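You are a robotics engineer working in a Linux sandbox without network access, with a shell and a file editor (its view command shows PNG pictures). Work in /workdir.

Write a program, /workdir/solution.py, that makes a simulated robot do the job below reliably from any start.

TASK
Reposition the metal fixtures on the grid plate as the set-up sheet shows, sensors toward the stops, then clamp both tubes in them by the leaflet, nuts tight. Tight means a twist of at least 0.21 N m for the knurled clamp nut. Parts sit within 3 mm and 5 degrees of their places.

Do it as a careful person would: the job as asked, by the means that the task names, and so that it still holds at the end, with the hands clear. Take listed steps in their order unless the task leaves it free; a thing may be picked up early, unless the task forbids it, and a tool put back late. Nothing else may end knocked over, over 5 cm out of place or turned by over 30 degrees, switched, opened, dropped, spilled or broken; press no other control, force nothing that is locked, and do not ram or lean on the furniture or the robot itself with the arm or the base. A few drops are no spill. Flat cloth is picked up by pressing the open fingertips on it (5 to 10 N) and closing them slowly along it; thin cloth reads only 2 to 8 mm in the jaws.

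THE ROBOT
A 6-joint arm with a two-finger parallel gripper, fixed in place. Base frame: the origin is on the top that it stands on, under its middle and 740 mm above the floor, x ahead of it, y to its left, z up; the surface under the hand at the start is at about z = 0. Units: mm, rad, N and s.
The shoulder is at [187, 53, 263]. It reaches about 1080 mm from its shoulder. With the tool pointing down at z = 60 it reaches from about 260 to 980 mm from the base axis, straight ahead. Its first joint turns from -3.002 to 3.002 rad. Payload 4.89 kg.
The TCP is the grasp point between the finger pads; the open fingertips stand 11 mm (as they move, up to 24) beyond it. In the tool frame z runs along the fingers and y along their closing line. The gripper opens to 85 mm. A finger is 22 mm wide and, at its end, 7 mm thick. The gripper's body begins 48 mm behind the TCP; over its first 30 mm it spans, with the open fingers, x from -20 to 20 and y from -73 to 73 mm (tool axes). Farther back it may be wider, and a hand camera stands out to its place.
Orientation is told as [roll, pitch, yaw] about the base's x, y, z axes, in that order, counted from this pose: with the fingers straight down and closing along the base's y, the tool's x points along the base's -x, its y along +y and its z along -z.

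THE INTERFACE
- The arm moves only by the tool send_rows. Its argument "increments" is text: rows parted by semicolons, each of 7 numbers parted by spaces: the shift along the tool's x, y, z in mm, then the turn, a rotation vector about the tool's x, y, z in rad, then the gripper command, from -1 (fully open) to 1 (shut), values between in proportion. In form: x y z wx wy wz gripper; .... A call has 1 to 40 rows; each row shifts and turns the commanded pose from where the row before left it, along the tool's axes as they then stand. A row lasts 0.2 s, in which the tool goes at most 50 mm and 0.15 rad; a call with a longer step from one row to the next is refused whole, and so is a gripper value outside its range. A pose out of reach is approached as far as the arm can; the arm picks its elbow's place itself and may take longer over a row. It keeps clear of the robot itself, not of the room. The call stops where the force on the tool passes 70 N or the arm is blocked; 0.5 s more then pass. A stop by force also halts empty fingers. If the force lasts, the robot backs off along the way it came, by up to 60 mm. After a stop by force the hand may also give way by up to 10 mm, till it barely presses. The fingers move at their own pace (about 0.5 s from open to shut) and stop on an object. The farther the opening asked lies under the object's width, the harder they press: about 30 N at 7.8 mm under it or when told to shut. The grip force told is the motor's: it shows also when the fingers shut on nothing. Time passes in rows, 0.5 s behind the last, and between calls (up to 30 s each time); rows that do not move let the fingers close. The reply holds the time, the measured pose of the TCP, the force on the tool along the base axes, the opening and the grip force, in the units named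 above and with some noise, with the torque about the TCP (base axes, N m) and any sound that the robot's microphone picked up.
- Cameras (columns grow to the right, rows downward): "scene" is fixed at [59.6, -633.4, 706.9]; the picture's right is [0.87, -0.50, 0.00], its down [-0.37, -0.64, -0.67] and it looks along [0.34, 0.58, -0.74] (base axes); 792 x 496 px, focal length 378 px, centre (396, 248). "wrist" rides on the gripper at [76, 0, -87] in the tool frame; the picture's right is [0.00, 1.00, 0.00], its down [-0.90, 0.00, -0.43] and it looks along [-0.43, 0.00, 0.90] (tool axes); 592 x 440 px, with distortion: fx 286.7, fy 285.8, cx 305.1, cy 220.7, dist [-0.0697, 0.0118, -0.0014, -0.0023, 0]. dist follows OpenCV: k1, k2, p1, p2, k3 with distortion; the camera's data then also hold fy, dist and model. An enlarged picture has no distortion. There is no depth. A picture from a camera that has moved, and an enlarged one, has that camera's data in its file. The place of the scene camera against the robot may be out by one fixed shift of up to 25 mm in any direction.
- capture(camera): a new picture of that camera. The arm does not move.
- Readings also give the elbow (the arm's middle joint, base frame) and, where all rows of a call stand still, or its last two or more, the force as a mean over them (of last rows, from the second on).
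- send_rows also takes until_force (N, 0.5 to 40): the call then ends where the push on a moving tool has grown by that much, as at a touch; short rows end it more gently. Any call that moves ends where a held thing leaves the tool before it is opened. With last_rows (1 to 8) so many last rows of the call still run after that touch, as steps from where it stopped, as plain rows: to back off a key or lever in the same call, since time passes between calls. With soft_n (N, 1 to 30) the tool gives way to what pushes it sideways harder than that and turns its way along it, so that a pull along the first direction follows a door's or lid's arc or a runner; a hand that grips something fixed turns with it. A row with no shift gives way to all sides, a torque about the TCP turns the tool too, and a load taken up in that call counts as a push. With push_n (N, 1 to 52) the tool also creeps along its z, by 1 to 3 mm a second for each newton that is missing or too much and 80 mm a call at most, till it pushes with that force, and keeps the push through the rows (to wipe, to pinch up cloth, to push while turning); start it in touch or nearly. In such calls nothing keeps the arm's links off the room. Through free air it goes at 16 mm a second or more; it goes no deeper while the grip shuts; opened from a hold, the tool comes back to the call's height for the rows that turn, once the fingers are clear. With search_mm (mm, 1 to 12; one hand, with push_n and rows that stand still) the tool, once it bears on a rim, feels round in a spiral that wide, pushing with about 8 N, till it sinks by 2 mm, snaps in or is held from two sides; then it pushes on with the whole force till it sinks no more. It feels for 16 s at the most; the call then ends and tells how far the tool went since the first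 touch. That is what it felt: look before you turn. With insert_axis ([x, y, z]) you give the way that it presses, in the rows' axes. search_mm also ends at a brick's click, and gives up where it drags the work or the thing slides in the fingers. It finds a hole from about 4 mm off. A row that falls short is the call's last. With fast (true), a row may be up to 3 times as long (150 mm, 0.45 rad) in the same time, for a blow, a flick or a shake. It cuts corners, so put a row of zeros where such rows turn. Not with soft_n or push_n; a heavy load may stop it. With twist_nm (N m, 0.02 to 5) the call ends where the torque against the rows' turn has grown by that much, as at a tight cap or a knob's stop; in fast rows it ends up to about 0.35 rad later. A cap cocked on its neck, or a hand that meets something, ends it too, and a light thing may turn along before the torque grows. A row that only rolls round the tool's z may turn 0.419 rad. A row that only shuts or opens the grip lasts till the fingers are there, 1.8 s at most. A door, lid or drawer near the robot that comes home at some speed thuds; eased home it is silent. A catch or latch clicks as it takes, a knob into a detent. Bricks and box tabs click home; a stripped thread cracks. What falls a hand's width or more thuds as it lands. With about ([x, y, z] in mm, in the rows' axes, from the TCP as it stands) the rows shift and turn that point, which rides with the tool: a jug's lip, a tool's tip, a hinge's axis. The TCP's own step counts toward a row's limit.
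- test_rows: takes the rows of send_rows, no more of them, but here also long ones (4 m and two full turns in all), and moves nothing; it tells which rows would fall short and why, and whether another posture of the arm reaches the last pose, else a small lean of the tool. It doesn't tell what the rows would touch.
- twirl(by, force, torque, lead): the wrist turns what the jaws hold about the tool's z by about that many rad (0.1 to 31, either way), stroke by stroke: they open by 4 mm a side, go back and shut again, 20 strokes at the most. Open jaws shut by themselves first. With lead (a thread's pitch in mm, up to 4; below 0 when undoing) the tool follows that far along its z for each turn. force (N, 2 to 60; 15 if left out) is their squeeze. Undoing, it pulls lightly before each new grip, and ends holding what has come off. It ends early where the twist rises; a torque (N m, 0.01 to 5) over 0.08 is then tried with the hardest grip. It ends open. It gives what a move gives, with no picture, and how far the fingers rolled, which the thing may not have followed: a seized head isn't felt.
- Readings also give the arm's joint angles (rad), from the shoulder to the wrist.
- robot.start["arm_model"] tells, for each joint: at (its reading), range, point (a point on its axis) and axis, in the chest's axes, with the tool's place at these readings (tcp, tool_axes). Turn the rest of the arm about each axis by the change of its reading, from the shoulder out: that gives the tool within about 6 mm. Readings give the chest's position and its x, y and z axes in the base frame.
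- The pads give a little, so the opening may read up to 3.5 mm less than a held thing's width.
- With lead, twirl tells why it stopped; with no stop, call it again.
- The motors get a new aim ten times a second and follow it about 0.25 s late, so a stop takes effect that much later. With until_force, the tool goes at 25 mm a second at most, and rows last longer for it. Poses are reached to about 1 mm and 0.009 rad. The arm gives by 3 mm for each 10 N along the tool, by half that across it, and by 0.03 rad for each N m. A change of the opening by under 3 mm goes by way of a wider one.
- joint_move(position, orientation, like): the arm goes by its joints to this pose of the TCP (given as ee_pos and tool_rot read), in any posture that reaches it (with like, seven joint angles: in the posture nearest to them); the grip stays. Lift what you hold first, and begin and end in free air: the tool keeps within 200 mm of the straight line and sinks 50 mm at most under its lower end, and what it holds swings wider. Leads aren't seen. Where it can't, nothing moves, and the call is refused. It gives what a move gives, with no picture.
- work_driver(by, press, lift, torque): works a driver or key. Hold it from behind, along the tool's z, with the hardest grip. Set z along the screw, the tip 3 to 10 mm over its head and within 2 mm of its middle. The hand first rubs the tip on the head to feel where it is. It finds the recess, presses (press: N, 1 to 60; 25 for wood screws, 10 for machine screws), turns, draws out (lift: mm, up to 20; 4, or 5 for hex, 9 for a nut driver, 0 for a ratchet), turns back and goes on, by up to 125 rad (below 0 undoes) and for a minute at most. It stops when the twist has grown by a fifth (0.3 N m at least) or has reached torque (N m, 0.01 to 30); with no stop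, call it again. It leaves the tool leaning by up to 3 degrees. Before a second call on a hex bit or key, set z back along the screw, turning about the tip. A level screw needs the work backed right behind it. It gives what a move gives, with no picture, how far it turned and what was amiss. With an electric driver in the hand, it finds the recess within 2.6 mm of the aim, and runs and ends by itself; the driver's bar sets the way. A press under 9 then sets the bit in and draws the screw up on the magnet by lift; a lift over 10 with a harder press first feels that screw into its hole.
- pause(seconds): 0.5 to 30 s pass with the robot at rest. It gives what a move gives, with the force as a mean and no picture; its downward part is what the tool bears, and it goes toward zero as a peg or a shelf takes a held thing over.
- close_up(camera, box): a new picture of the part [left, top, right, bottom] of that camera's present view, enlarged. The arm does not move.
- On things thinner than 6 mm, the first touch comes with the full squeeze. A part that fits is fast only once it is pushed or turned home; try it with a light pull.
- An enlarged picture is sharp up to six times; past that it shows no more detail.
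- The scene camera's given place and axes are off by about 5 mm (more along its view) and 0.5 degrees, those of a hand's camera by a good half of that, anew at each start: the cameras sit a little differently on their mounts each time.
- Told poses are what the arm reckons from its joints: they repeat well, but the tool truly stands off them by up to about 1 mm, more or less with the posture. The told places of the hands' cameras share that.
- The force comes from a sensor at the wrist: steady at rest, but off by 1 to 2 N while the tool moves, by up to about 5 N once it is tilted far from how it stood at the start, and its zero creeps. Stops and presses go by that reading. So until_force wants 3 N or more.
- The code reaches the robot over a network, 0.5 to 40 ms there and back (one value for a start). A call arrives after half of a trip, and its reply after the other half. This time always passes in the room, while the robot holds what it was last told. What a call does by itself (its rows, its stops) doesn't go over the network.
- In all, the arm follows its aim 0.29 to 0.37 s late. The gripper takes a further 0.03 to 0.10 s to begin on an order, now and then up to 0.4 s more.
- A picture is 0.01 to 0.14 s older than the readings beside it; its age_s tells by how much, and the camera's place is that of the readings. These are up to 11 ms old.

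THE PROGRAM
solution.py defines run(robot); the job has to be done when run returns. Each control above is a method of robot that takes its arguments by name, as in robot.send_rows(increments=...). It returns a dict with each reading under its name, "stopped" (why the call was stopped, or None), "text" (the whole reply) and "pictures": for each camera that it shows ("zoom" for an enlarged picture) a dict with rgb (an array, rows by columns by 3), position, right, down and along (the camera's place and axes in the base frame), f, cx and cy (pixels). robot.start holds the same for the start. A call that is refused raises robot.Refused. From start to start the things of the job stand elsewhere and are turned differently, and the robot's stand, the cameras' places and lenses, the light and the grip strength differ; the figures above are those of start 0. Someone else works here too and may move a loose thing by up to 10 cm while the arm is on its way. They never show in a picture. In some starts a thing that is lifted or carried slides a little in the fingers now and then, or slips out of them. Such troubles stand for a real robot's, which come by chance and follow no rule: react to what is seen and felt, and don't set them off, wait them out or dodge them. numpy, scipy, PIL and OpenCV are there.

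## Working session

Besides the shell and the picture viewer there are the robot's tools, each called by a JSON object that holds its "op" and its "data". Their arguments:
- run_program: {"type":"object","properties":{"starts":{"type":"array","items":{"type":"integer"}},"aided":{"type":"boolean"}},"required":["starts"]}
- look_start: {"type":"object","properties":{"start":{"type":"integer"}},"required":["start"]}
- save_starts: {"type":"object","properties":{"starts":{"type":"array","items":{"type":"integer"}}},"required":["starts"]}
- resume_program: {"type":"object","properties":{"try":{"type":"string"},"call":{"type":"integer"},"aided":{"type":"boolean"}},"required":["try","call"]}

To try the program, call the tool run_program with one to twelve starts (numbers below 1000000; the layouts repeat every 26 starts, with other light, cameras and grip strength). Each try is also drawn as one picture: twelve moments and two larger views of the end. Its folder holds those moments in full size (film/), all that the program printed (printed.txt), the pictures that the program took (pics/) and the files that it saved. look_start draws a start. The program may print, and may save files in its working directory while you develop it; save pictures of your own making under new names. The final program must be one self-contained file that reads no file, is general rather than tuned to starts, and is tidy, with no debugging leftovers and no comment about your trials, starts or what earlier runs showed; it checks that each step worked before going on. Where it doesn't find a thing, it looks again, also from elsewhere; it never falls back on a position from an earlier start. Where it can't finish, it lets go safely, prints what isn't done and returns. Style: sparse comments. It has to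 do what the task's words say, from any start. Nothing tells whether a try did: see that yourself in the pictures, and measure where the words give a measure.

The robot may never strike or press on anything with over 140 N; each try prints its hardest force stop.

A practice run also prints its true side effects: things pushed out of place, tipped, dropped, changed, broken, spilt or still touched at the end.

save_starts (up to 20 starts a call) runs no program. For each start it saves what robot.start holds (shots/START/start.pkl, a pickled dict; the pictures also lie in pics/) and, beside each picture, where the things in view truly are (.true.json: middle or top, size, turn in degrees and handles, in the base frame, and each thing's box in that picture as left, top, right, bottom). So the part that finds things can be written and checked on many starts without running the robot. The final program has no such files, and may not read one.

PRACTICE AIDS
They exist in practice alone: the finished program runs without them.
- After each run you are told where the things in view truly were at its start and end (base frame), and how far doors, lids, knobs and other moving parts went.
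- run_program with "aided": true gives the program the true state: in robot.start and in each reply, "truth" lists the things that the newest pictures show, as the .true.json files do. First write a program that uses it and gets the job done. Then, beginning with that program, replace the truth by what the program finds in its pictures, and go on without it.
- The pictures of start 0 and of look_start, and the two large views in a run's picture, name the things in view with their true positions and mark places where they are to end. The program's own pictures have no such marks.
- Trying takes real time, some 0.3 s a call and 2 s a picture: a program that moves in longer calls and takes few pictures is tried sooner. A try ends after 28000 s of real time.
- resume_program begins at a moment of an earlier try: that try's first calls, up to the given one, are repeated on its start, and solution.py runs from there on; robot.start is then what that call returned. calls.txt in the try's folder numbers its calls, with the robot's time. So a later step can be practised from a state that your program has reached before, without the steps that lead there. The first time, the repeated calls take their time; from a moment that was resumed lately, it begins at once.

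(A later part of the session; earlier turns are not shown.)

{"op": "run_program", "data": {"starts": [1,2,3,5,12,14,17,19,8,9,15,16], "aided": true}}

```text
start 1: the program crashed; ended at 4 s after 2 calls; force stops 0; side effects: none; picture: runs/013_start1/film.png
truly, at the start (base frame, mm): vee fixture middle [385.0, 4.0, 30.0], turned -135.0 degrees; vee fixture middle [640.0, -251.0, 30.0], turned -135.0 degrees; vee fixture middle [442.0, 60.0, 30.0], turned -135.0 degrees; vee fixture middle [696.0, -194.0, 30.0], turned -135.0 degrees; end stop middle [541.0, 111.0, 10.0], turned 45.0 degrees; end stop middle [708.0, -54.0, 10.0], turned 43.0 degrees; sensor post middle [394.0, -232.0, 38.0], turned 147.0 degrees; sensor post middle [589.0, -420.0, 38.0], turned 128.0 degrees; cut tube middle [277.0, 168.0, 31.0], turned 45.0 degrees; cut tube middle [317.0, 136.0, 31.0], turned 45.0 degrees; clamp strap middle [820.0, -304.0, 10.0], turned -99.0 degrees; thick washer middle [539.0, -373.0, 4.0], turned 114.0 degrees; clamp strap middle [485.0, -478.0, 10.0], turned 169.0 degrees; thick washer middle [729.0, -265.0, 4.0], turned 101.0 degrees; knurled clamp nut middle [678.0, -451.0, 10.0], turned 71.0 degrees; knurled clamp nut middle [732.0, -397.0, 10.0], turned 24.0 degrees
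truly, at the end (base frame, mm): vee fixture middle [385.0, 4.0, 30.0], turned -135.0 degrees; vee fixture middle [640.0, -251.0, 30.0], turned -135.0 degrees; vee fixture middle [442.0, 60.0, 30.0], turned -135.0 degrees; vee fixture middle [696.0, -194.0, 30.0], turned -135.0 degrees; end stop middle [541.0, 111.0, 10.0], turned 45.0 degrees; end stop middle [708.0, -54.0, 10.0], turned 43.0 degrees; sensor post middle [394.0, -232.0, 38.0], turned 147.0 degrees; sensor post middle [589.0, -420.0, 38.0], turned 128.0 degrees; cut tube middle [277.0, 168.0, 31.0], turned 45.0 degrees; cut tube middle [317.0, 136.0, 31.0], turned 45.0 degrees; clamp strap middle [820.0, -304.0, 10.0], turned -99.0 degrees; thick washer middle [539.0, -373.0, 4.0], turned 114.0 degrees; clamp strap middle [485.0, -478.0, 10.0], turned 169.0 degrees; thick washer middle [729.0, -265.0, 4.0], turned 101.0 degrees; knurled clamp nut middle [678.0, -451.0, 10.0], turned 71.0 degrees; knurled clamp nut middle [732.0, -397.0, 10.0], turned 24.0 degrees
Traceback (most recent call last):
  File "solution.py", line 1798, in run
    job.run()
    ~~~~~~~^^
  File "solution.py", line 1538, in run
    self.scout.survey()
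    ~~~~~~~~~~~~~~~~~^^
  File "solution.py", line 1458, in survey
    views = self.find_plate() + self.sweep(SURVEY)
            ~~~~~~~~~~~~~~~^^
  File "solution.py", line 1442, in find_plate
    views += self.look(apply(plate, (x, y, PLATE_TOP)), 420, roll=roll)
             ~~~~~~~~~^^^^^^^^^^^^^^^^^^^^^^^^^^^^^^^^^^^^^^^^^^^^^^^^^
  File "solution.py", line 1425, in look
    return [self.eyes.take(target, radius)]
            ~~~~~~~~~~~~~~^^^^^^^^^^^^^^^^
  File "solution.py", line 1183, in take
    self.arm.read(reply)
    ~~~~~~~~~~~~~^^^^^^^
  File "solution.py", line 633, in read
    self.tool = pose(reply["ee_pos"], Rotation.from_euler("xyz", reply["tool_rot"]).as_matrix() @ pointing_down())
                     ~~~~~^^^^^^^^^^
KeyError: 'ee_pos'

start 2: the program crashed; ended at 5 s after 2 calls; force stops 0; side effects: none; picture: runs/013_start2/film.png
truly, at the start (base frame, mm): vee fixture middle [385.0, -67.0, 30.0], turned -135.0 degrees; vee fixture middle [640.0, -322.0, 30.0], turned -135.0 degrees; vee fixture middle [442.0, -11.0, 30.0], turned -135.0 degrees; vee fixture middle [697.0, -265.0, 30.0], turned -135.0 degrees; end stop middle [551.0, 30.0, 10.0], turned -135.0 degrees; end stop middle [725.0, -237.0, 43.0], turned -135.0 degrees; sensor post middle [393.0, -299.0, 38.0], turned -148.0 degrees; sensor post middle [660.0, -658.0, 38.0], turned -176.0 degrees; cut tube middle [277.0, 98.0, 31.0], turned 45.0 degrees; cut tube middle [387.0, 31.0, 19.0], turned 46.0 degrees; clamp strap middle [773.0, -314.0, 10.0], turned 137.0 degrees; thick washer middle [702.0, -534.0, 4.0], turned -129.0 degrees; clamp strap middle [827.0, -398.0, 10.0], turned 56.0 degrees; thick washer middle [570.0, -546.0, 4.0], turned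 133.0 degrees; knurled clamp nut middle [607.0, -476.0, 10.0], turned -52.0 degrees; knurled clamp nut middle [755.0, -449.0, 10.0], turned 16.0 degrees
truly, at the end (base frame, mm): vee fixture middle [385.0, -67.0, 30.0], turned -135.0 degrees; vee fixture middle [640.0, -322.0, 30.0], turned -135.0 degrees; vee fixture middle [442.0, -11.0, 30.0], turned -135.0 degrees; vee fixture middle [697.0, -265.0, 30.0], turned -135.0 degrees; end stop middle [551.0, 30.0, 10.0], turned -135.0 degrees; end stop middle [725.0, -237.0, 43.0], turned -135.0 degrees; sensor post middle [393.0, -299.0, 38.0], turned -148.0 degrees; sensor post middle [660.0, -658.0, 38.0], turned -176.0 degrees; cut tube middle [277.0, 98.0, 31.0], turned 45.0 degrees; cut tube middle [387.0, 31.0, 19.0], turned 46.0 degrees; clamp strap middle [773.0, -314.0, 10.0], turned 137.0 degrees; thick washer middle [702.0, -534.0, 4.0], turned -129.0 degrees; clamp strap middle [827.0, -398.0, 10.0], turned 56.0 degrees; thick washer middle [570.0, -546.0, 4.0], turned 133.0 degrees; knurled clamp nut middle [607.0, -476.0, 10.0], turned -52.0 degrees; knurled clamp nut middle [755.0, -449.0, 10.0], turned 16.0 degrees
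Traceback (most recent call last):
  File "solution.py", line 1798, in run
    job.run()
    ~~~~~~~^^
  File "solution.py", line 1538, in run
    self.scout.survey()
    ~~~~~~~~~~~~~~~~~^^
  File "solution.py", line 1458, in survey
    views = self.find_plate() + self.sweep(SURVEY)
            ~~~~~~~~~~~~~~~^^
  File "solution.py", line 1442, in find_plate
    views += self.look(apply(plate, (x, y, PLATE_TOP)), 420, roll=roll)
             ~~~~~~~~~^^^^^^^^^^^^^^^^^^^^^^^^^^^^^^^^^^^^^^^^^^^^^^^^^
  File "solution.py", line 1425, in look
    return [self.eyes.take(target, radius)]
            ~~~~~~~~~~~~~~^^^^^^^^^^^^^^^^
  File "solution.py", line 1183, in take
    self.arm.read(reply)
    ~~~~~~~~~~~~~^^^^^^^
  File "solution.py", line 633, in read
    self.tool = pose(reply["ee_pos"], Rotation.from_euler("xyz", reply["tool_rot"]).as_matrix() @ pointing_down())
                     ~~~~~^^^^^^^^^^
KeyError: 'ee_pos'

start 3: the program crashed; ended at 4 s after 2 calls; force stops 0; side effects: none; picture: runs/013_start3/film.png
truly, at the start (base frame, mm): vee fixture middle [421.0, -32.0, 30.0], turned -135.0 degrees; vee fixture middle [675.0, -286.0, 30.0], turned -135.0 degrees; vee fixture middle [537.0, 92.0, 25.0], turned 23.0 degrees; vee fixture middle [732.0, -230.0, 30.0], turned -135.0 degrees; end stop middle [506.0, 53.0, 43.0], turned -135.0 degrees; end stop middle [760.0, -202.0, 43.0], turned -135.0 degrees; sensor post middle [474.0, -363.0, 38.0], turned -9.0 degrees; sensor post middle [825.0, -537.0, 38.0], turned 130.0 degrees; cut tube middle [313.0, 133.0, 31.0], turned 45.0 degrees; cut tube middle [353.0, 101.0, 31.0], turned 45.0 degrees; clamp strap middle [838.0, -312.0, 10.0], turned -40.0 degrees; thick washer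 middle [563.0, -458.0, 4.0], turned 122.0 degrees; clamp strap middle [938.0, -400.0, 10.0], turned 91.0 degrees; thick washer middle [757.0, -429.0, 4.0], turned 155.0 degrees; knurled clamp nut middle [570.0, -400.0, 10.0], turned 41.0 degrees; knurled clamp nut middle [581.0, -511.0, 10.0], turned 140.0 degrees
truly, at the end (base frame, mm): vee fixture middle [421.0, -32.0, 30.0], turned -135.0 degrees; vee fixture middle [675.0, -286.0, 30.0], turned -135.0 degrees; vee fixture middle [537.0, 92.0, 25.0], turned 23.0 degrees; vee fixture middle [732.0, -230.0, 30.0], turned -135.0 degrees; end stop middle [506.0, 53.0, 43.0], turned -135.0 degrees; end stop middle [760.0, -202.0, 43.0], turned -135.0 degrees; sensor post middle [474.0, -363.0, 38.0], turned -9.0 degrees; sensor post middle [825.0, -537.0, 38.0], turned 130.0 degrees; cut tube middle [313.0, 133.0, 31.0], turned 45.0 degrees; cut tube middle [353.0, 101.0, 31.0], turned 45.0 degrees; clamp strap middle [838.0, -312.0, 10.0], turned -40.0 degrees; thick washer middle [563.0, -458.0, 4.0], turned 122.0 degrees; clamp strap middle [938.0, -400.0, 10.0], turned 91.0 degrees; thick washer middle [757.0, -429.0, 4.0], turned 155.0 degrees; knurled clamp nut middle [570.0, -400.0, 10.0], turned 41.0 degrees; knurled clamp nut middle [581.0, -511.0, 10.0], turned 140.0 degrees
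Traceback (most recent call last):
  File "solution.py", line 1798, in run
    job.run()
    ~~~~~~~^^
  File "solution.py", line 1538, in run
    self.scout.survey()
    ~~~~~~~~~~~~~~~~~^^
  File "solution.py", line 1458, in survey
    views = self.find_plate() + self.sweep(SURVEY)
            ~~~~~~~~~~~~~~~^^
  File "solution.py", line 1442, in find_plate
    views += self.look(apply(plate, (x, y, PLATE_TOP)), 420, roll=roll)
             ~~~~~~~~~^^^^^^^^^^^^^^^^^^^^^^^^^^^^^^^^^^^^^^^^^^^^^^^^^
  File "solution.py", line 1425, in look
    return [self.eyes.take(target, radius)]
            ~~~~~~~~~~~~~~^^^^^^^^^^^^^^^^
  File "solution.py", line 1183, in take
    self.arm.read(reply)
    ~~~~~~~~~~~~~^^^^^^^
  File "solution.py", line 633, in read
    self.tool = pose(reply["ee_pos"], Rotation.from_euler("xyz", reply["tool_rot"]).as_matrix() @ pointing_down())
                     ~~~~~^^^^^^^^^^
KeyError: 'ee_pos'

start 5: the program crashed; ended at 4 s after 2 calls; force stops 0; side effects: none; picture: runs/013_start5/film.png
truly, at the start (base frame, mm): vee fixture middle [275.0, -270.0, 30.0], turned -180.0 degrees; vee fixture middle [275.0, -630.0, 30.0], turned -180.0 degrees; vee fixture middle [439.0, -243.0, 25.0], turned 2.0 degrees; vee fixture middle [355.0, -630.0, 30.0], turned -180.0 degrees; end stop middle [395.0, -270.0, 43.0], turned -180.0 degrees; end stop middle [456.0, -619.0, 10.0], turned 97.0 degrees; sensor post middle [299.0, -194.0, 38.0], turned -95.0 degrees; sensor post middle [270.0, -810.0, 38.0], turned 104.0 degrees; cut tube middle [315.0, -77.0, 31.0], turned 0.0 degrees; cut tube middle [321.0, -128.0, 31.0], turned 0.0 degrees; clamp strap middle [385.0, -758.0, 10.0], turned -90.0 degrees; thick washer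 middle [203.0, -802.0, 4.0], turned 118.0 degrees; clamp strap middle [421.0, -916.0, 10.0], turned 28.0 degrees; thick washer middle [321.0, -715.0, 4.0], turned -117.0 degrees; knurled clamp nut middle [68.0, -627.0, 10.0], turned -80.0 degrees; knurled clamp nut middle [104.0, -703.0, 10.0], turned 154.0 degrees
truly, at the end (base frame, mm): vee fixture middle [275.0, -270.0, 30.0], turned -180.0 degrees; vee fixture middle [275.0, -630.0, 30.0], turned -180.0 degrees; vee fixture middle [439.0, -243.0, 25.0], turned 2.0 degrees; vee fixture middle [355.0, -630.0, 30.0], turned -180.0 degrees; end stop middle [395.0, -270.0, 43.0], turned -180.0 degrees; end stop middle [456.0, -619.0, 10.0], turned 97.0 degrees; sensor post middle [299.0, -194.0, 38.0], turned -95.0 degrees; sensor post middle [270.0, -810.0, 38.0], turned 104.0 degrees; cut tube middle [315.0, -77.0, 31.0], turned 0.0 degrees; cut tube middle [321.0, -128.0, 31.0], turned 0.0 degrees; clamp strap middle [385.0, -758.0, 10.0], turned -90.0 degrees; thick washer middle [203.0, -802.0, 4.0], turned 118.0 degrees; clamp strap middle [421.0, -916.0, 10.0], turned 28.0 degrees; thick washer middle [321.0, -715.0, 4.0], turned -117.0 degrees; knurled clamp nut middle [68.0, -627.0, 10.0], turned -80.0 degrees; knurled clamp nut middle [104.0, -703.0, 10.0], turned 154.0 degrees
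Traceback (most recent call last):
  File "solution.py", line 1798, in run
    job.run()
    ~~~~~~~^^
  File "solution.py", line 1538, in run
    self.scout.survey()
    ~~~~~~~~~~~~~~~~~^^
  File "solution.py", line 1458, in survey
    views = self.find_plate() + self.sweep(SURVEY)
            ~~~~~~~~~~~~~~~^^
  File "solution.py", line 1442, in find_plate
    views += self.look(apply(plate, (x, y, PLATE_TOP)), 420, roll=roll)
             ~~~~~~~~~^^^^^^^^^^^^^^^^^^^^^^^^^^^^^^^^^^^^^^^^^^^^^^^^^
  File "solution.py", line 1425, in look
    return [self.eyes.take(target, radius)]
            ~~~~~~~~~~~~~~^^^^^^^^^^^^^^^^
  File "solution.py", line 1183, in take
    self.arm.read(reply)
    ~~~~~~~~~~~~~^^^^^^^
  File "solution.py", line 633, in read
    self.tool = pose(reply["ee_pos"], Rotation.from_euler("xyz", reply["tool_rot"]).as_matrix() @ pointing_down())
                     ~~~~~^^^^^^^^^^
KeyError: 'ee_pos'

start 12: the program crashed; ended at 3 s after 2 calls; force stops 0; side effects: none; picture: runs/013_start12/film.png
truly, at the start (base frame, mm): vee fixture middle [275.0, -270.0, 30.0], turned -180.0 degrees; vee fixture middle [275.0, -630.0, 30.0], turned -180.0 degrees; vee fixture middle [355.0, -270.0, 30.0], turned -180.0 degrees; vee fixture middle [355.0, -630.0, 30.0], turned -180.0 degrees; end stop middle [461.0, -291.0, 10.0], turned -1.0 degrees; end stop middle [395.0, -630.0, 43.0], turned -180.0 degrees; sensor post middle [148.0, -318.0, 38.0], turned 3.0 degrees; sensor post middle [67.0, -441.0, 38.0], turned -55.0 degrees; cut tube middle [315.0, -77.0, 31.0], turned 0.0 degrees; cut tube middle [340.0, -181.0, 12.0], turned -166.0 degrees; clamp strap middle [320.0, -753.0, 10.0], turned 69.0 degrees; thick washer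 middle [131.0, -575.0, 4.0], turned -75.0 degrees; clamp strap middle [379.0, -859.0, 10.0], turned -145.0 degrees; thick washer middle [97.0, -712.0, 4.0], turned 79.0 degrees; knurled clamp nut middle [212.0, -740.0, 10.0], turned -32.0 degrees; knurled clamp nut middle [34.0, -720.0, 10.0], turned 36.0 degrees
truly, at the end (base frame, mm): vee fixture middle [275.0, -270.0, 30.0], turned -180.0 degrees; vee fixture middle [275.0, -630.0, 30.0], turned -180.0 degrees; vee fixture middle [355.0, -270.0, 30.0], turned -180.0 degrees; vee fixture middle [355.0, -630.0, 30.0], turned -180.0 degrees; end stop middle [461.0, -291.0, 10.0], turned -1.0 degrees; end stop middle [395.0, -630.0, 43.0], turned -180.0 degrees; sensor post middle [148.0, -318.0, 38.0], turned 3.0 degrees; sensor post middle [67.0, -441.0, 38.0], turned -55.0 degrees; cut tube middle [315.0, -77.0, 31.0], turned 0.0 degrees; cut tube middle [340.0, -181.0, 12.0], turned -166.0 degrees; clamp strap middle [320.0, -753.0, 10.0], turned 69.0 degrees; thick washer middle [131.0, -575.0, 4.0], turned -75.0 degrees; clamp strap middle [379.0, -859.0, 10.0], turned -145.0 degrees; thick washer middle [97.0, -712.0, 4.0], turned 79.0 degrees; knurled clamp nut middle [212.0, -740.0, 10.0], turned -32.0 degrees; knurled clamp nut middle [34.0, -720.0, 10.0], turned 36.0 degrees
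Traceback (most recent call last):
  File "solution.py", line 1798, in run
    job.run()
    ~~~~~~~^^
  File "solution.py", line 1538, in run
    self.scout.survey()
    ~~~~~~~~~~~~~~~~~^^
  File "solution.py", line 1458, in survey
    views = self.find_plate() + self.sweep(SURVEY)
            ~~~~~~~~~~~~~~~^^
  File "solution.py", line 1442, in find_plate
    views += self.look(apply(plate, (x, y, PLATE_TOP)), 420, roll=roll)
             ~~~~~~~~~^^^^^^^^^^^^^^^^^^^^^^^^^^^^^^^^^^^^^^^^^^^^^^^^^
  File "solution.py", line 1425, in look
    return [self.eyes.take(target, radius)]
            ~~~~~~~~~~~~~~^^^^^^^^^^^^^^^^
  File "solution.py", line 1183, in take
    self.arm.read(reply)
    ~~~~~~~~~~~~~^^^^^^^
  File "solution.py", line 633, in read
    self.tool = pose(reply["ee_pos"], Rotation.from_euler("xyz", reply["tool_rot"]).as_matrix() @ pointing_down())
                     ~~~~~^^^^^^^^^^
KeyError: 'ee_pos'

start 14: the program crashed; ended at 2 s after 2 calls; force stops 0; side effects: none; picture: runs/013_start14/film.png
truly, at the start (base frame, mm): vee fixture middle [205.0, -300.0, 30.0], turned -90.0 degrees; vee fixture middle [225.0, -680.0, 30.0], turned -180.0 degrees; vee fixture middle [305.0, -320.0, 30.0], turned -180.0 degrees; vee fixture middle [305.0, -680.0, 30.0], turned -180.0 degrees; end stop middle [345.0, -320.0, 43.0], turned -180.0 degrees; end stop middle [345.0, -680.0, 43.0], turned -180.0 degrees; sensor post middle [128.0, -512.0, 43.0], turned 110.0 degrees; sensor post middle [271.0, -916.0, 38.0], turned -108.0 degrees; cut tube middle [265.0, -127.0, 31.0], turned 0.0 degrees; cut tube middle [271.0, -178.0, 31.0], turned 0.0 degrees; clamp strap middle [298.0, -783.0, 10.0], turned 71.0 degrees; thick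 washer middle [70.0, -932.0, 4.0], turned 124.0 degrees; clamp strap middle [150.0, -784.0, 10.0], turned -91.0 degrees; thick washer middle [359.0, -881.0, 4.0], turned -134.0 degrees; knurled clamp nut middle [6.0, -777.0, 10.0], turned -28.0 degrees; knurled clamp nut middle [158.0, -920.0, 10.0], turned 149.0 degrees
truly, at the end (base frame, mm): vee fixture middle [205.0, -300.0, 30.0], turned -90.0 degrees; vee fixture middle [225.0, -680.0, 30.0], turned -180.0 degrees; vee fixture middle [305.0, -320.0, 30.0], turned -180.0 degrees; vee fixture middle [305.0, -680.0, 30.0], turned -180.0 degrees; end stop middle [345.0, -320.0, 43.0], turned -180.0 degrees; end stop middle [345.0, -680.0, 43.0], turned -180.0 degrees; sensor post middle [128.0, -512.0, 43.0], turned 110.0 degrees; sensor post middle [271.0, -916.0, 38.0], turned -108.0 degrees; cut tube middle [265.0, -127.0, 31.0], turned 0.0 degrees; cut tube middle [271.0, -178.0, 31.0], turned 0.0 degrees; clamp strap middle [298.0, -783.0, 10.0], turned 71.0 degrees; thick washer middle [70.0, -932.0, 4.0], turned 124.0 degrees; clamp strap middle [150.0, -784.0, 10.0], turned -91.0 degrees; thick washer middle [359.0, -881.0, 4.0], turned -134.0 degrees; knurled clamp nut middle [158.0, -920.0, 10.0], turned 149.0 degrees; leaflet middle [527.0, -685.0, 133.0], turned -89.0 degrees
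Traceback (most recent call last):
  File "solution.py", line 1798, in run
    job.run()
    ~~~~~~~^^
  File "solution.py", line 1538, in run
    self.scout.survey()
    ~~~~~~~~~~~~~~~~~^^
  File "solution.py", line 1458, in survey
    views = self.find_plate() + self.sweep(SURVEY)
            ~~~~~~~~~~~~~~~^^
  File "solution.py", line 1442, in find_plate
    views += self.look(apply(plate, (x, y, PLATE_TOP)), 420, roll=roll)
             ~~~~~~~~~^^^^^^^^^^^^^^^^^^^^^^^^^^^^^^^^^^^^^^^^^^^^^^^^^
  File "solution.py", line 1425, in look
    return [self.eyes.take(target, radius)]
            ~~~~~~~~~~~~~~^^^^^^^^^^^^^^^^
  File "solution.py", line 1183, in take
    self.arm.read(reply)
    ~~~~~~~~~~~~~^^^^^^^
  File "solution.py", line 633, in read
    self.tool = pose(reply["ee_pos"], Rotation.from_euler("xyz", reply["tool_rot"]).as_matrix() @ pointing_down())
                     ~~~~~^^^^^^^^^^
KeyError: 'ee_pos'

start 17: the program crashed; ended at 5 s after 2 calls; force stops 0; side effects: none; picture: runs/013_start17/film.png
truly, at the start (base frame, mm): vee fixture middle [421.0, -32.0, 30.0], turned -135.0 degrees; vee fixture middle [675.0, -286.0, 30.0], turned -135.0 degrees; vee fixture middle [477.0, 25.0, 30.0], turned -135.0 degrees; vee fixture middle [732.0, -230.0, 30.0], turned -135.0 degrees; end stop middle [506.0, 53.0, 43.0], turned -135.0 degrees; end stop middle [760.0, -202.0, 43.0], turned -135.0 degrees; sensor post middle [405.0, 77.0, 17.0], turned -77.0 degrees; sensor post middle [769.0, -348.0, 38.0], turned 81.0 degrees; cut tube middle [313.0, 133.0, 31.0], turned 45.0 degrees; cut tube middle [353.0, 101.0, 31.0], turned 45.0 degrees; clamp strap middle [758.0, -140.0, 10.0], turned -133.0 degrees; thick washer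 middle [723.0, -451.0, 4.0], turned 30.0 degrees; clamp strap middle [883.0, -437.0, 10.0], turned 128.0 degrees; thick washer middle [551.0, -443.0, 4.0], turned 118.0 degrees; knurled clamp nut middle [599.0, -493.0, 10.0], turned 138.0 degrees; knurled clamp nut middle [749.0, -564.0, 10.0], turned -72.0 degrees
truly, at the end (base frame, mm): vee fixture middle [421.0, -32.0, 30.0], turned -135.0 degrees; vee fixture middle [675.0, -286.0, 30.0], turned -135.0 degrees; vee fixture middle [477.0, 25.0, 30.0], turned -135.0 degrees; vee fixture middle [732.0, -230.0, 30.0], turned -135.0 degrees; end stop middle [506.0, 53.0, 43.0], turned -135.0 degrees; end stop middle [760.0, -202.0, 43.0], turned -135.0 degrees; sensor post middle [405.0, 77.0, 17.0], turned -77.0 degrees; sensor post middle [769.0, -348.0, 38.0], turned 81.0 degrees; cut tube middle [313.0, 133.0, 31.0], turned 45.0 degrees; cut tube middle [353.0, 101.0, 31.0], turned 45.0 degrees; clamp strap middle [758.0, -140.0, 10.0], turned -133.0 degrees; thick washer middle [723.0, -451.0, 4.0], turned 30.0 degrees; clamp strap middle [883.0, -437.0, 10.0], turned 128.0 degrees; thick washer middle [551.0, -443.0, 4.0], turned 118.0 degrees; knurled clamp nut middle [599.0, -493.0, 10.0], turned 138.0 degrees; knurled clamp nut middle [749.0, -564.0, 10.0], turned -72.0 degrees
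Traceback (most recent call last):
  File "solution.py", line 1798, in run
    job.run()
    ~~~~~~~^^
  File "solution.py", line 1538, in run
    self.scout.survey()
    ~~~~~~~~~~~~~~~~~^^
  File "solution.py", line 1458, in survey
    views = self.find_plate() + self.sweep(SURVEY)
            ~~~~~~~~~~~~~~~^^
  File "solution.py", line 1442, in find_plate
    views += self.look(apply(plate, (x, y, PLATE_TOP)), 420, roll=roll)
             ~~~~~~~~~^^^^^^^^^^^^^^^^^^^^^^^^^^^^^^^^^^^^^^^^^^^^^^^^^
  File "solution.py", line 1425, in look
    return [self.eyes.take(target, radius)]
            ~~~~~~~~~~~~~~^^^^^^^^^^^^^^^^
  File "solution.py", line 1183, in take
    self.arm.read(reply)
    ~~~~~~~~~~~~~^^^^^^^
  File "solution.py", line 633, in read
    self.tool = pose(reply["ee_pos"], Rotation.from_euler("xyz", reply["tool_rot"]).as_matrix() @ pointing_down())
                     ~~~~~^^^^^^^^^^
KeyError: 'ee_pos'

start 19: the program crashed; ended at 3 s after 2 calls; force stops 0; side effects: none; picture: runs/013_start19/film.png
truly, at the start (base frame, mm): vee fixture middle [275.0, -270.0, 30.0], turned -180.0 degrees; vee fixture middle [275.0, -630.0, 30.0], turned -180.0 degrees; vee fixture middle [355.0, -270.0, 30.0], turned -180.0 degrees; vee fixture middle [355.0, -630.0, 30.0], turned -180.0 degrees; end stop middle [395.0, -270.0, 43.0], turned -180.0 degrees; end stop middle [461.0, -529.0, 10.0], turned 0.0 degrees; sensor post middle [127.0, -518.0, 19.0], turned 169.0 degrees; sensor post middle [47.0, -573.0, 38.0], turned -56.0 degrees; cut tube middle [320.0, 15.0, 16.0], turned -73.0 degrees; cut tube middle [321.0, -128.0, 31.0], turned 0.0 degrees; clamp strap middle [121.0, -853.0, 10.0], turned -49.0 degrees; thick washer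 middle [250.0, -699.0, 4.0], turned -122.0 degrees; clamp strap middle [379.0, -865.0, 10.0], turned 149.0 degrees; thick washer middle [352.0, -764.0, 4.0], turned 119.0 degrees; knurled clamp nut middle [149.0, -763.0, 10.0], turned -68.0 degrees; knurled clamp nut middle [271.0, -785.0, 10.0], turned -53.0 degrees
truly, at the end (base frame, mm): vee fixture middle [275.0, -270.0, 30.0], turned -180.0 degrees; vee fixture middle [275.0, -630.0, 30.0], turned -180.0 degrees; vee fixture middle [355.0, -270.0, 30.0], turned -180.0 degrees; vee fixture middle [355.0, -630.0, 30.0], turned -180.0 degrees; end stop middle [395.0, -270.0, 43.0], turned -180.0 degrees; end stop middle [461.0, -529.0, 10.0], turned 0.0 degrees; sensor post middle [127.0, -518.0, 19.0], turned 169.0 degrees; sensor post middle [47.0, -573.0, 38.0], turned -56.0 degrees; cut tube middle [320.0, 15.0, 16.0], turned -73.0 degrees; cut tube middle [321.0, -128.0, 31.0], turned 0.0 degrees; clamp strap middle [121.0, -853.0, 10.0], turned -49.0 degrees; thick washer middle [250.0, -699.0, 4.0], turned -122.0 degrees; clamp strap middle [379.0, -865.0, 10.0], turned 149.0 degrees; thick washer middle [352.0, -764.0, 4.0], turned 119.0 degrees; knurled clamp nut middle [149.0, -763.0, 10.0], turned -68.0 degrees; knurled clamp nut middle [271.0, -785.0, 10.0], turned -53.0 degrees
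Traceback (most recent call last):
  File "solution.py", line 1798, in run
    job.run()
    ~~~~~~~^^
  File "solution.py", line 1538, in run
    self.scout.survey()
    ~~~~~~~~~~~~~~~~~^^
  File "solution.py", line 1458, in survey
    views = self.find_plate() + self.sweep(SURVEY)
            ~~~~~~~~~~~~~~~^^
  File "solution.py", line 1442, in find_plate
    views += self.look(apply(plate, (x, y, PLATE_TOP)), 420, roll=roll)
             ~~~~~~~~~^^^^^^^^^^^^^^^^^^^^^^^^^^^^^^^^^^^^^^^^^^^^^^^^^
  File "solution.py", line 1425, in look
    return [self.eyes.take(target, radius)]
            ~~~~~~~~~~~~~~^^^^^^^^^^^^^^^^
  File "solution.py", line 1183, in take
    self.arm.read(reply)
    ~~~~~~~~~~~~~^^^^^^^
  File "solution.py", line 633, in read
    self.tool = pose(reply["ee_pos"], Rotation.from_euler("xyz", reply["tool_rot"]).as_matrix() @ pointing_down())
                     ~~~~~^^^^^^^^^^
KeyError: 'ee_pos'

start 8: the program crashed; ended at 4 s after 2 calls; force stops 0; side effects: none; picture: runs/013_start8/film.png
truly, at the start (base frame, mm): vee fixture middle [385.0, 4.0, 30.0], turned -135.0 degrees; vee fixture middle [640.0, -251.0, 30.0], turned -135.0 degrees; vee fixture middle [442.0, 60.0, 30.0], turned -135.0 degrees; vee fixture middle [696.0, -194.0, 30.0], turned -135.0 degrees; end stop middle [454.0, 185.0, 10.0], turned -128.0 degrees; end stop middle [725.0, -166.0, 43.0], turned -135.0 degrees; sensor post middle [276.0, -173.0, 38.0], turned -56.0 degrees; sensor post middle [837.0, -357.0, 38.0], turned -84.0 degrees; cut tube middle [277.0, 168.0, 31.0], turned 45.0 degrees; cut tube middle [317.0, 136.0, 31.0], turned 45.0 degrees; clamp strap middle [781.0, -270.0, 10.0], turned -28.0 degrees; thick washer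 middle [887.0, -394.0, 4.0], turned 24.0 degrees; clamp strap middle [456.0, -300.0, 10.0], turned -110.0 degrees; thick washer middle [857.0, -290.0, 4.0], turned -134.0 degrees; knurled clamp nut middle [606.0, -404.0, 10.0], turned -158.0 degrees; knurled clamp nut middle [671.0, -462.0, 10.0], turned 146.0 degrees
truly, at the end (base frame, mm): vee fixture middle [385.0, 4.0, 30.0], turned -135.0 degrees; vee fixture middle [640.0, -251.0, 30.0], turned -135.0 degrees; vee fixture middle [442.0, 60.0, 30.0], turned -135.0 degrees; vee fixture middle [696.0, -194.0, 30.0], turned -135.0 degrees; end stop middle [454.0, 185.0, 10.0], turned -128.0 degrees; end stop middle [725.0, -166.0, 43.0], turned -135.0 degrees; sensor post middle [276.0, -173.0, 38.0], turned -56.0 degrees; sensor post middle [837.0, -357.0, 38.0], turned -84.0 degrees; cut tube middle [277.0, 168.0, 31.0], turned 45.0 degrees; cut tube middle [317.0, 136.0, 31.0], turned 45.0 degrees; clamp strap middle [781.0, -270.0, 10.0], turned -28.0 degrees; thick washer middle [887.0, -394.0, 4.0], turned 24.0 degrees; clamp strap middle [456.0, -300.0, 10.0], turned -110.0 degrees; thick washer middle [857.0, -290.0, 4.0], turned -134.0 degrees; knurled clamp nut middle [606.0, -404.0, 10.0], turned -158.0 degrees; knurled clamp nut middle [671.0, -462.0, 10.0], turned 146.0 degrees
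Traceback (most recent call last):
  File "solution.py", line 1798, in run
    job.run()
    ~~~~~~~^^
  File "solution.py", line 1538, in run
    self.scout.survey()
    ~~~~~~~~~~~~~~~~~^^
  File "solution.py", line 1458, in survey
    views = self.find_plate() + self.sweep(SURVEY)
            ~~~~~~~~~~~~~~~^^
  File "solution.py", line 1442, in find_plate
    views += self.look(apply(plate, (x, y, PLATE_TOP)), 420, roll=roll)
             ~~~~~~~~~^^^^^^^^^^^^^^^^^^^^^^^^^^^^^^^^^^^^^^^^^^^^^^^^^
  File "solution.py", line 1425, in look
    return [self.eyes.take(target, radius)]
            ~~~~~~~~~~~~~~^^^^^^^^^^^^^^^^
  File "solution.py", line 1183, in take
    self.arm.read(reply)
    ~~~~~~~~~~~~~^^^^^^^
  File "solution.py", line 633, in read
    self.tool = pose(reply["ee_pos"], Rotation.from_euler("xyz", reply["tool_rot"]).as_matrix() @ pointing_down())
                     ~~~~~^^^^^^^^^^
KeyError: 'ee_pos'

start 9: the program crashed; ended at 5 s after 2 calls; force stops 0; side effects: none; picture: runs/013_start9/film.png
truly, at the start (base frame, mm): vee fixture middle [385.0, 4.0, 30.0], turned -135.0 degrees; vee fixture middle [640.0, -251.0, 30.0], turned -135.0 degrees; vee fixture middle [442.0, 60.0, 30.0], turned -135.0 degrees; vee fixture middle [696.0, -194.0, 30.0], turned -135.0 degrees; end stop middle [470.0, 88.0, 43.0], turned -135.0 degrees; end stop middle [725.0, -166.0, 43.0], turned -135.0 degrees; sensor post middle [459.0, -269.0, 15.0], turned 120.0 degrees; sensor post middle [352.0, -207.0, 38.0], turned -33.0 degrees; cut tube middle [277.0, 168.0, 31.0], turned 45.0 degrees; cut tube middle [317.0, 136.0, 31.0], turned 45.0 degrees; clamp strap middle [517.0, -405.0, 10.0], turned -111.0 degrees; thick washer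 middle [418.0, -234.0, 4.0], turned -89.0 degrees; clamp strap middle [776.0, -345.0, 10.0], turned 166.0 degrees; thick washer middle [871.0, -293.0, 4.0], turned 128.0 degrees; knurled clamp nut middle [688.0, -407.0, 10.0], turned 146.0 degrees; knurled clamp nut middle [642.0, -486.0, 10.0], turned -151.0 degrees
truly, at the end (base frame, mm): vee fixture middle [385.0, 4.0, 30.0], turned -135.0 degrees; vee fixture middle [640.0, -251.0, 30.0], turned -135.0 degrees; vee fixture middle [442.0, 60.0, 30.0], turned -135.0 degrees; vee fixture middle [696.0, -194.0, 30.0], turned -135.0 degrees; end stop middle [470.0, 88.0, 43.0], turned -135.0 degrees; end stop middle [725.0, -166.0, 43.0], turned -135.0 degrees; sensor post middle [459.0, -269.0, 15.0], turned 120.0 degrees; sensor post middle [352.0, -207.0, 38.0], turned -33.0 degrees; cut tube middle [277.0, 168.0, 31.0], turned 45.0 degrees; cut tube middle [317.0, 136.0, 31.0], turned 45.0 degrees; clamp strap middle [517.0, -405.0, 10.0], turned -111.0 degrees; thick washer middle [418.0, -234.0, 4.0], turned -89.0 degrees; clamp strap middle [776.0, -345.0, 10.0], turned 166.0 degrees; thick washer middle [871.0, -293.0, 4.0], turned 128.0 degrees; knurled clamp nut middle [688.0, -407.0, 10.0], turned 146.0 degrees; knurled clamp nut middle [642.0, -486.0, 10.0], turned -151.0 degrees
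Traceback (most recent call last):
  File "solution.py", line 1798, in run
    job.run()
    ~~~~~~~^^
  File "solution.py", line 1538, in run
    self.scout.survey()
    ~~~~~~~~~~~~~~~~~^^
  File "solution.py", line 1458, in survey
    views = self.find_plate() + self.sweep(SURVEY)
            ~~~~~~~~~~~~~~~^^
  File "solution.py", line 1442, in find_plate
    views += self.look(apply(plate, (x, y, PLATE_TOP)), 420, roll=roll)
             ~~~~~~~~~^^^^^^^^^^^^^^^^^^^^^^^^^^^^^^^^^^^^^^^^^^^^^^^^^
  File "solution.py", line 1425, in look
    return [self.eyes.take(target, radius)]
            ~~~~~~~~~~~~~~^^^^^^^^^^^^^^^^
  File "solution.py", line 1183, in take
    self.arm.read(reply)
    ~~~~~~~~~~~~~^^^^^^^
  File "solution.py", line 633, in read
    self.tool = pose(reply["ee_pos"], Rotation.from_euler("xyz", reply["tool_rot"]).as_matrix() @ pointing_down())
                     ~~~~~^^^^^^^^^^
KeyError: 'ee_pos'

start 15: the program crashed; ended at 4 s after 2 calls; force stops 0; side effects: none; picture: runs/013_start15/film.png
truly, at the start (base frame, mm): vee fixture middle [385.0, 4.0, 30.0], turned -135.0 degrees; vee fixture middle [640.0, -251.0, 30.0], turned -135.0 degrees; vee fixture middle [442.0, 60.0, 30.0], turned -135.0 degrees; vee fixture middle [697.0, -194.0, 30.0], turned -135.0 degrees; end stop middle [470.0, 88.0, 43.0], turned -135.0 degrees; end stop middle [712.0, -77.0, 10.0], turned 15.0 degrees; sensor post middle [318.0, -223.0, 38.0], turned -126.0 degrees; sensor post middle [741.0, -338.0, 38.0], turned -20.0 degrees; cut tube middle [277.0, 168.0, 31.0], turned 45.0 degrees; cut tube middle [317.0, 136.0, 31.0], turned 45.0 degrees; clamp strap middle [811.0, -249.0, 10.0], turned -50.0 degrees; thick washer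 middle [631.0, -534.0, 4.0], turned -121.0 degrees; clamp strap middle [881.0, -408.0, 10.0], turned -172.0 degrees; thick washer middle [544.0, -464.0, 4.0], turned 35.0 degrees; knurled clamp nut middle [682.0, -409.0, 10.0], turned -27.0 degrees; knurled clamp nut middle [758.0, -458.0, 10.0], turned 179.0 degrees
truly, at the end (base frame, mm): vee fixture middle [385.0, 4.0, 30.0], turned -135.0 degrees; vee fixture middle [640.0, -251.0, 30.0], turned -135.0 degrees; vee fixture middle [442.0, 60.0, 30.0], turned -135.0 degrees; vee fixture middle [697.0, -194.0, 30.0], turned -135.0 degrees; end stop middle [470.0, 88.0, 43.0], turned -135.0 degrees; end stop middle [712.0, -77.0, 10.0], turned 15.0 degrees; sensor post middle [318.0, -223.0, 38.0], turned -126.0 degrees; sensor post middle [741.0, -338.0, 38.0], turned -20.0 degrees; cut tube middle [277.0, 168.0, 31.0], turned 45.0 degrees; cut tube middle [317.0, 136.0, 31.0], turned 45.0 degrees; clamp strap middle [811.0, -249.0, 10.0], turned -50.0 degrees; thick washer middle [631.0, -534.0, 4.0], turned -121.0 degrees; clamp strap middle [881.0, -408.0, 10.0], turned -172.0 degrees; thick washer middle [544.0, -464.0, 4.0], turned 35.0 degrees; knurled clamp nut middle [682.0, -409.0, 10.0], turned -27.0 degrees; knurled clamp nut middle [758.0, -458.0, 10.0], turned 179.0 degrees
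Traceback (most recent call last):
  File "solution.py", line 1798, in run
    job.run()
    ~~~~~~~^^
  File "solution.py", line 1538, in run
    self.scout.survey()
    ~~~~~~~~~~~~~~~~~^^
  File "solution.py", line 1458, in survey
    views = self.find_plate() + self.sweep(SURVEY)
            ~~~~~~~~~~~~~~~^^
  File "solution.py", line 1442, in find_plate
    views += self.look(apply(plate, (x, y, PLATE_TOP)), 420, roll=roll)
             ~~~~~~~~~^^^^^^^^^^^^^^^^^^^^^^^^^^^^^^^^^^^^^^^^^^^^^^^^^
  File "solution.py", line 1425, in look
    return [self.eyes.take(target, radius)]
            ~~~~~~~~~~~~~~^^^^^^^^^^^^^^^^
  File "solution.py", line 1183, in take
    self.arm.read(reply)
    ~~~~~~~~~~~~~^^^^^^^
  File "solution.py", line 633, in read
    self.tool = pose(reply["ee_pos"], Rotation.from_euler("xyz", reply["tool_rot"]).as_matrix() @ pointing_down())
                     ~~~~~^^^^^^^^^^
KeyError: 'ee_pos'

start 16: the program crashed; ended at 4 s after 2 calls; force stops 0; side effects: none; picture: runs/013_start16/film.png
truly, at the start (base frame, mm): vee fixture middle [385.0, 4.0, 30.0], turned -135.0 degrees; vee fixture middle [640.0, -251.0, 30.0], turned -135.0 degrees; vee fixture middle [442.0, 60.0, 30.0], turned -135.0 degrees; vee fixture middle [697.0, -194.0, 30.0], turned -135.0 degrees; end stop middle [532.0, 120.0, 10.0], turned 44.0 degrees; end stop middle [725.0, -166.0, 43.0], turned -135.0 degrees; sensor post middle [353.0, 92.0, 38.0], turned 162.0 degrees; sensor post middle [432.0, -283.0, 38.0], turned 168.0 degrees; cut tube middle [277.0, 168.0, 31.0], turned 45.0 degrees; cut tube middle [317.0, 136.0, 31.0], turned 45.0 degrees; clamp strap middle [774.0, -303.0, 10.0], turned 151.0 degrees; thick washer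 middle [874.0, -406.0, 4.0], turned -157.0 degrees; clamp strap middle [802.0, -398.0, 10.0], turned -44.0 degrees; thick washer middle [694.0, -437.0, 4.0], turned 112.0 degrees; knurled clamp nut middle [672.0, -531.0, 10.0], turned 74.0 degrees; knurled clamp nut middle [726.0, -483.0, 10.0], turned 67.0 degrees
truly, at the end (base frame, mm): vee fixture middle [385.0, 4.0, 30.0], turned -135.0 degrees; vee fixture middle [640.0, -251.0, 30.0], turned -135.0 degrees; vee fixture middle [442.0, 60.0, 30.0], turned -135.0 degrees; vee fixture middle [697.0, -194.0, 30.0], turned -135.0 degrees; end stop middle [532.0, 120.0, 10.0], turned 44.0 degrees; end stop middle [725.0, -166.0, 43.0], turned -135.0 degrees; sensor post middle [353.0, 92.0, 38.0], turned 162.0 degrees; sensor post middle [432.0, -283.0, 38.0], turned 168.0 degrees; cut tube middle [277.0, 168.0, 31.0], turned 45.0 degrees; cut tube middle [317.0, 136.0, 31.0], turned 45.0 degrees; clamp strap middle [774.0, -303.0, 10.0], turned 151.0 degrees; thick washer middle [874.0, -406.0, 4.0], turned -157.0 degrees; clamp strap middle [802.0, -398.0, 10.0], turned -44.0 degrees; thick washer middle [694.0, -437.0, 4.0], turned 112.0 degrees; knurled clamp nut middle [672.0, -531.0, 10.0], turned 74.0 degrees; knurled clamp nut middle [726.0, -483.0, 10.0], turned 67.0 degrees
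Traceback (most recent call last):
  File "solution.py", line 1798, in run
    job.run()
    ~~~~~~~^^
  File "solution.py", line 1538, in run
    self.scout.survey()
    ~~~~~~~~~~~~~~~~~^^
  File "solution.py", line 1458, in survey
    views = self.find_plate() + self.sweep(SURVEY)
            ~~~~~~~~~~~~~~~^^
  File "solution.py", line 1442, in find_plate
    views += self.look(apply(plate, (x, y, PLATE_TOP)), 420, roll=roll)
             ~~~~~~~~~^^^^^^^^^^^^^^^^^^^^^^^^^^^^^^^^^^^^^^^^^^^^^^^^^
  File "solution.py", line 1425, in look
    return [self.eyes.take(target, radius)]
            ~~~~~~~~~~~~~~^^^^^^^^^^^^^^^^
  File "solution.py", line 1183, in take
    self.arm.read(reply)
    ~~~~~~~~~~~~~^^^^^^^
  File "solution.py", line 633, in read
    self.tool = pose(reply["ee_pos"], Rotation.from_euler("xyz", reply["tool_rot"]).as_matrix() @ pointing_down())
                     ~~~~~^^^^^^^^^^
KeyError: 'ee_pos'
```

```bash
cd /workdir && wc -l src/*.py && grep -n "def take" -A40 src/f_eyes.py
```

```text
  146 src/a_base.py
   17 src/a_dev.py
  239 src/b0_shapes.py
  120 src/b_plate.py
   91 src/c_kin.py
  118 src/d_arm.py
  302 src/e_find.py
  120 src/e_world.py
   65 src/f_eyes.py
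  184 src/g_plan.py
  108 src/h_look.py
  291 src/i_job.py
 1801 total
19:    def take(self, target=None, radius=None):
20-        """The whole picture, or an enlarged one of a ball about the target."""
21-        if radius is None:
22-            reply, name = self.robot.capture(camera="wrist"), "wrist"
23-        else:
24-            ball = target + radius * np.vstack([np.eye(3), -np.eye(3)]) @ self.camera(self.arm.tool)[:3, :3].T
25-            pixels = self.lens.project(ball, self.camera(self.arm.tool))
26-            half = self.lens.size / 2 * np.clip((np.ptp(pixels, axis=0) / self.lens.size).max(), 1 / 6, 0.98)
27-            middle = np.clip((pixels.min(0) + pixels.max(0)) / 2, half, self.lens.size - half)
28-            window = [round(float(v), 1) for v in (*(middle - half), *(middle + half))]
29-            reply, name = self.robot.close_up(camera="wrist", box=window), "zoom"
30-        self.arm.read(reply)
31-        # The camera's told place has an offset of its own, so it is reckoned from the tool's.
32-        view = View(dict(reply["pictures"][name], position=apply(self.arm.tool, self.mount[:3, 3])), self.mount_error)
33-        view.truth = reply.get("truth")  # DEV
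34-        view.grey = self.grey
35-        view.tool = self.arm.tool  # DEV
36-        view.hand = placed(self.arm.tool, join(finger_boxes(self.arm.width - 4), PALM[1:2]))
37-        keep(view)  # DEV
38-        return view
39-
40-    def stations(self, target, distance, toward, obstacles, roll=None, apart=(), screens=None):
41-        """Tool poses that show the target beside the fingers, the best first."""
42-        reach = self.arm.reach
43-        now = reach.solve(self.arm.tool)[0]
44-        sight = self.mount[:3, :3] @ FREE_SIGHT
45-        directions = [unit(toward), Z] + [unit(Z + side) for t in (0.25, 0.55, 0.95) for side in circle(t, 12)]
46-        found = []
47-        for direction in directions:
48-            eye = target + direction * distance
49-            cost = 4 * norm(direction - unit(toward))
50-            cost += sum(12 * max(0.0, 0.6 - norm(direction - unit(other - target))) for other in apart)
51-            if screens is not None:
52-                cost += 10 * hidden(screens[0], eye, screens[1]).mean()
53-            for yaw in np.arange(12) * np.pi / 6:
54-                axes = pointing_down(yaw)
55-                pivot = np.cross(axes @ sight, -direction)
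56-                axes = turn(unit(pivot) * np.arcsin(norm(pivot))) @ axes
57-                T = pose(eye - axes @ self.mount[:3, 3], axes)
58-                q = reach.joints(T)
59-                if q is not None:
```

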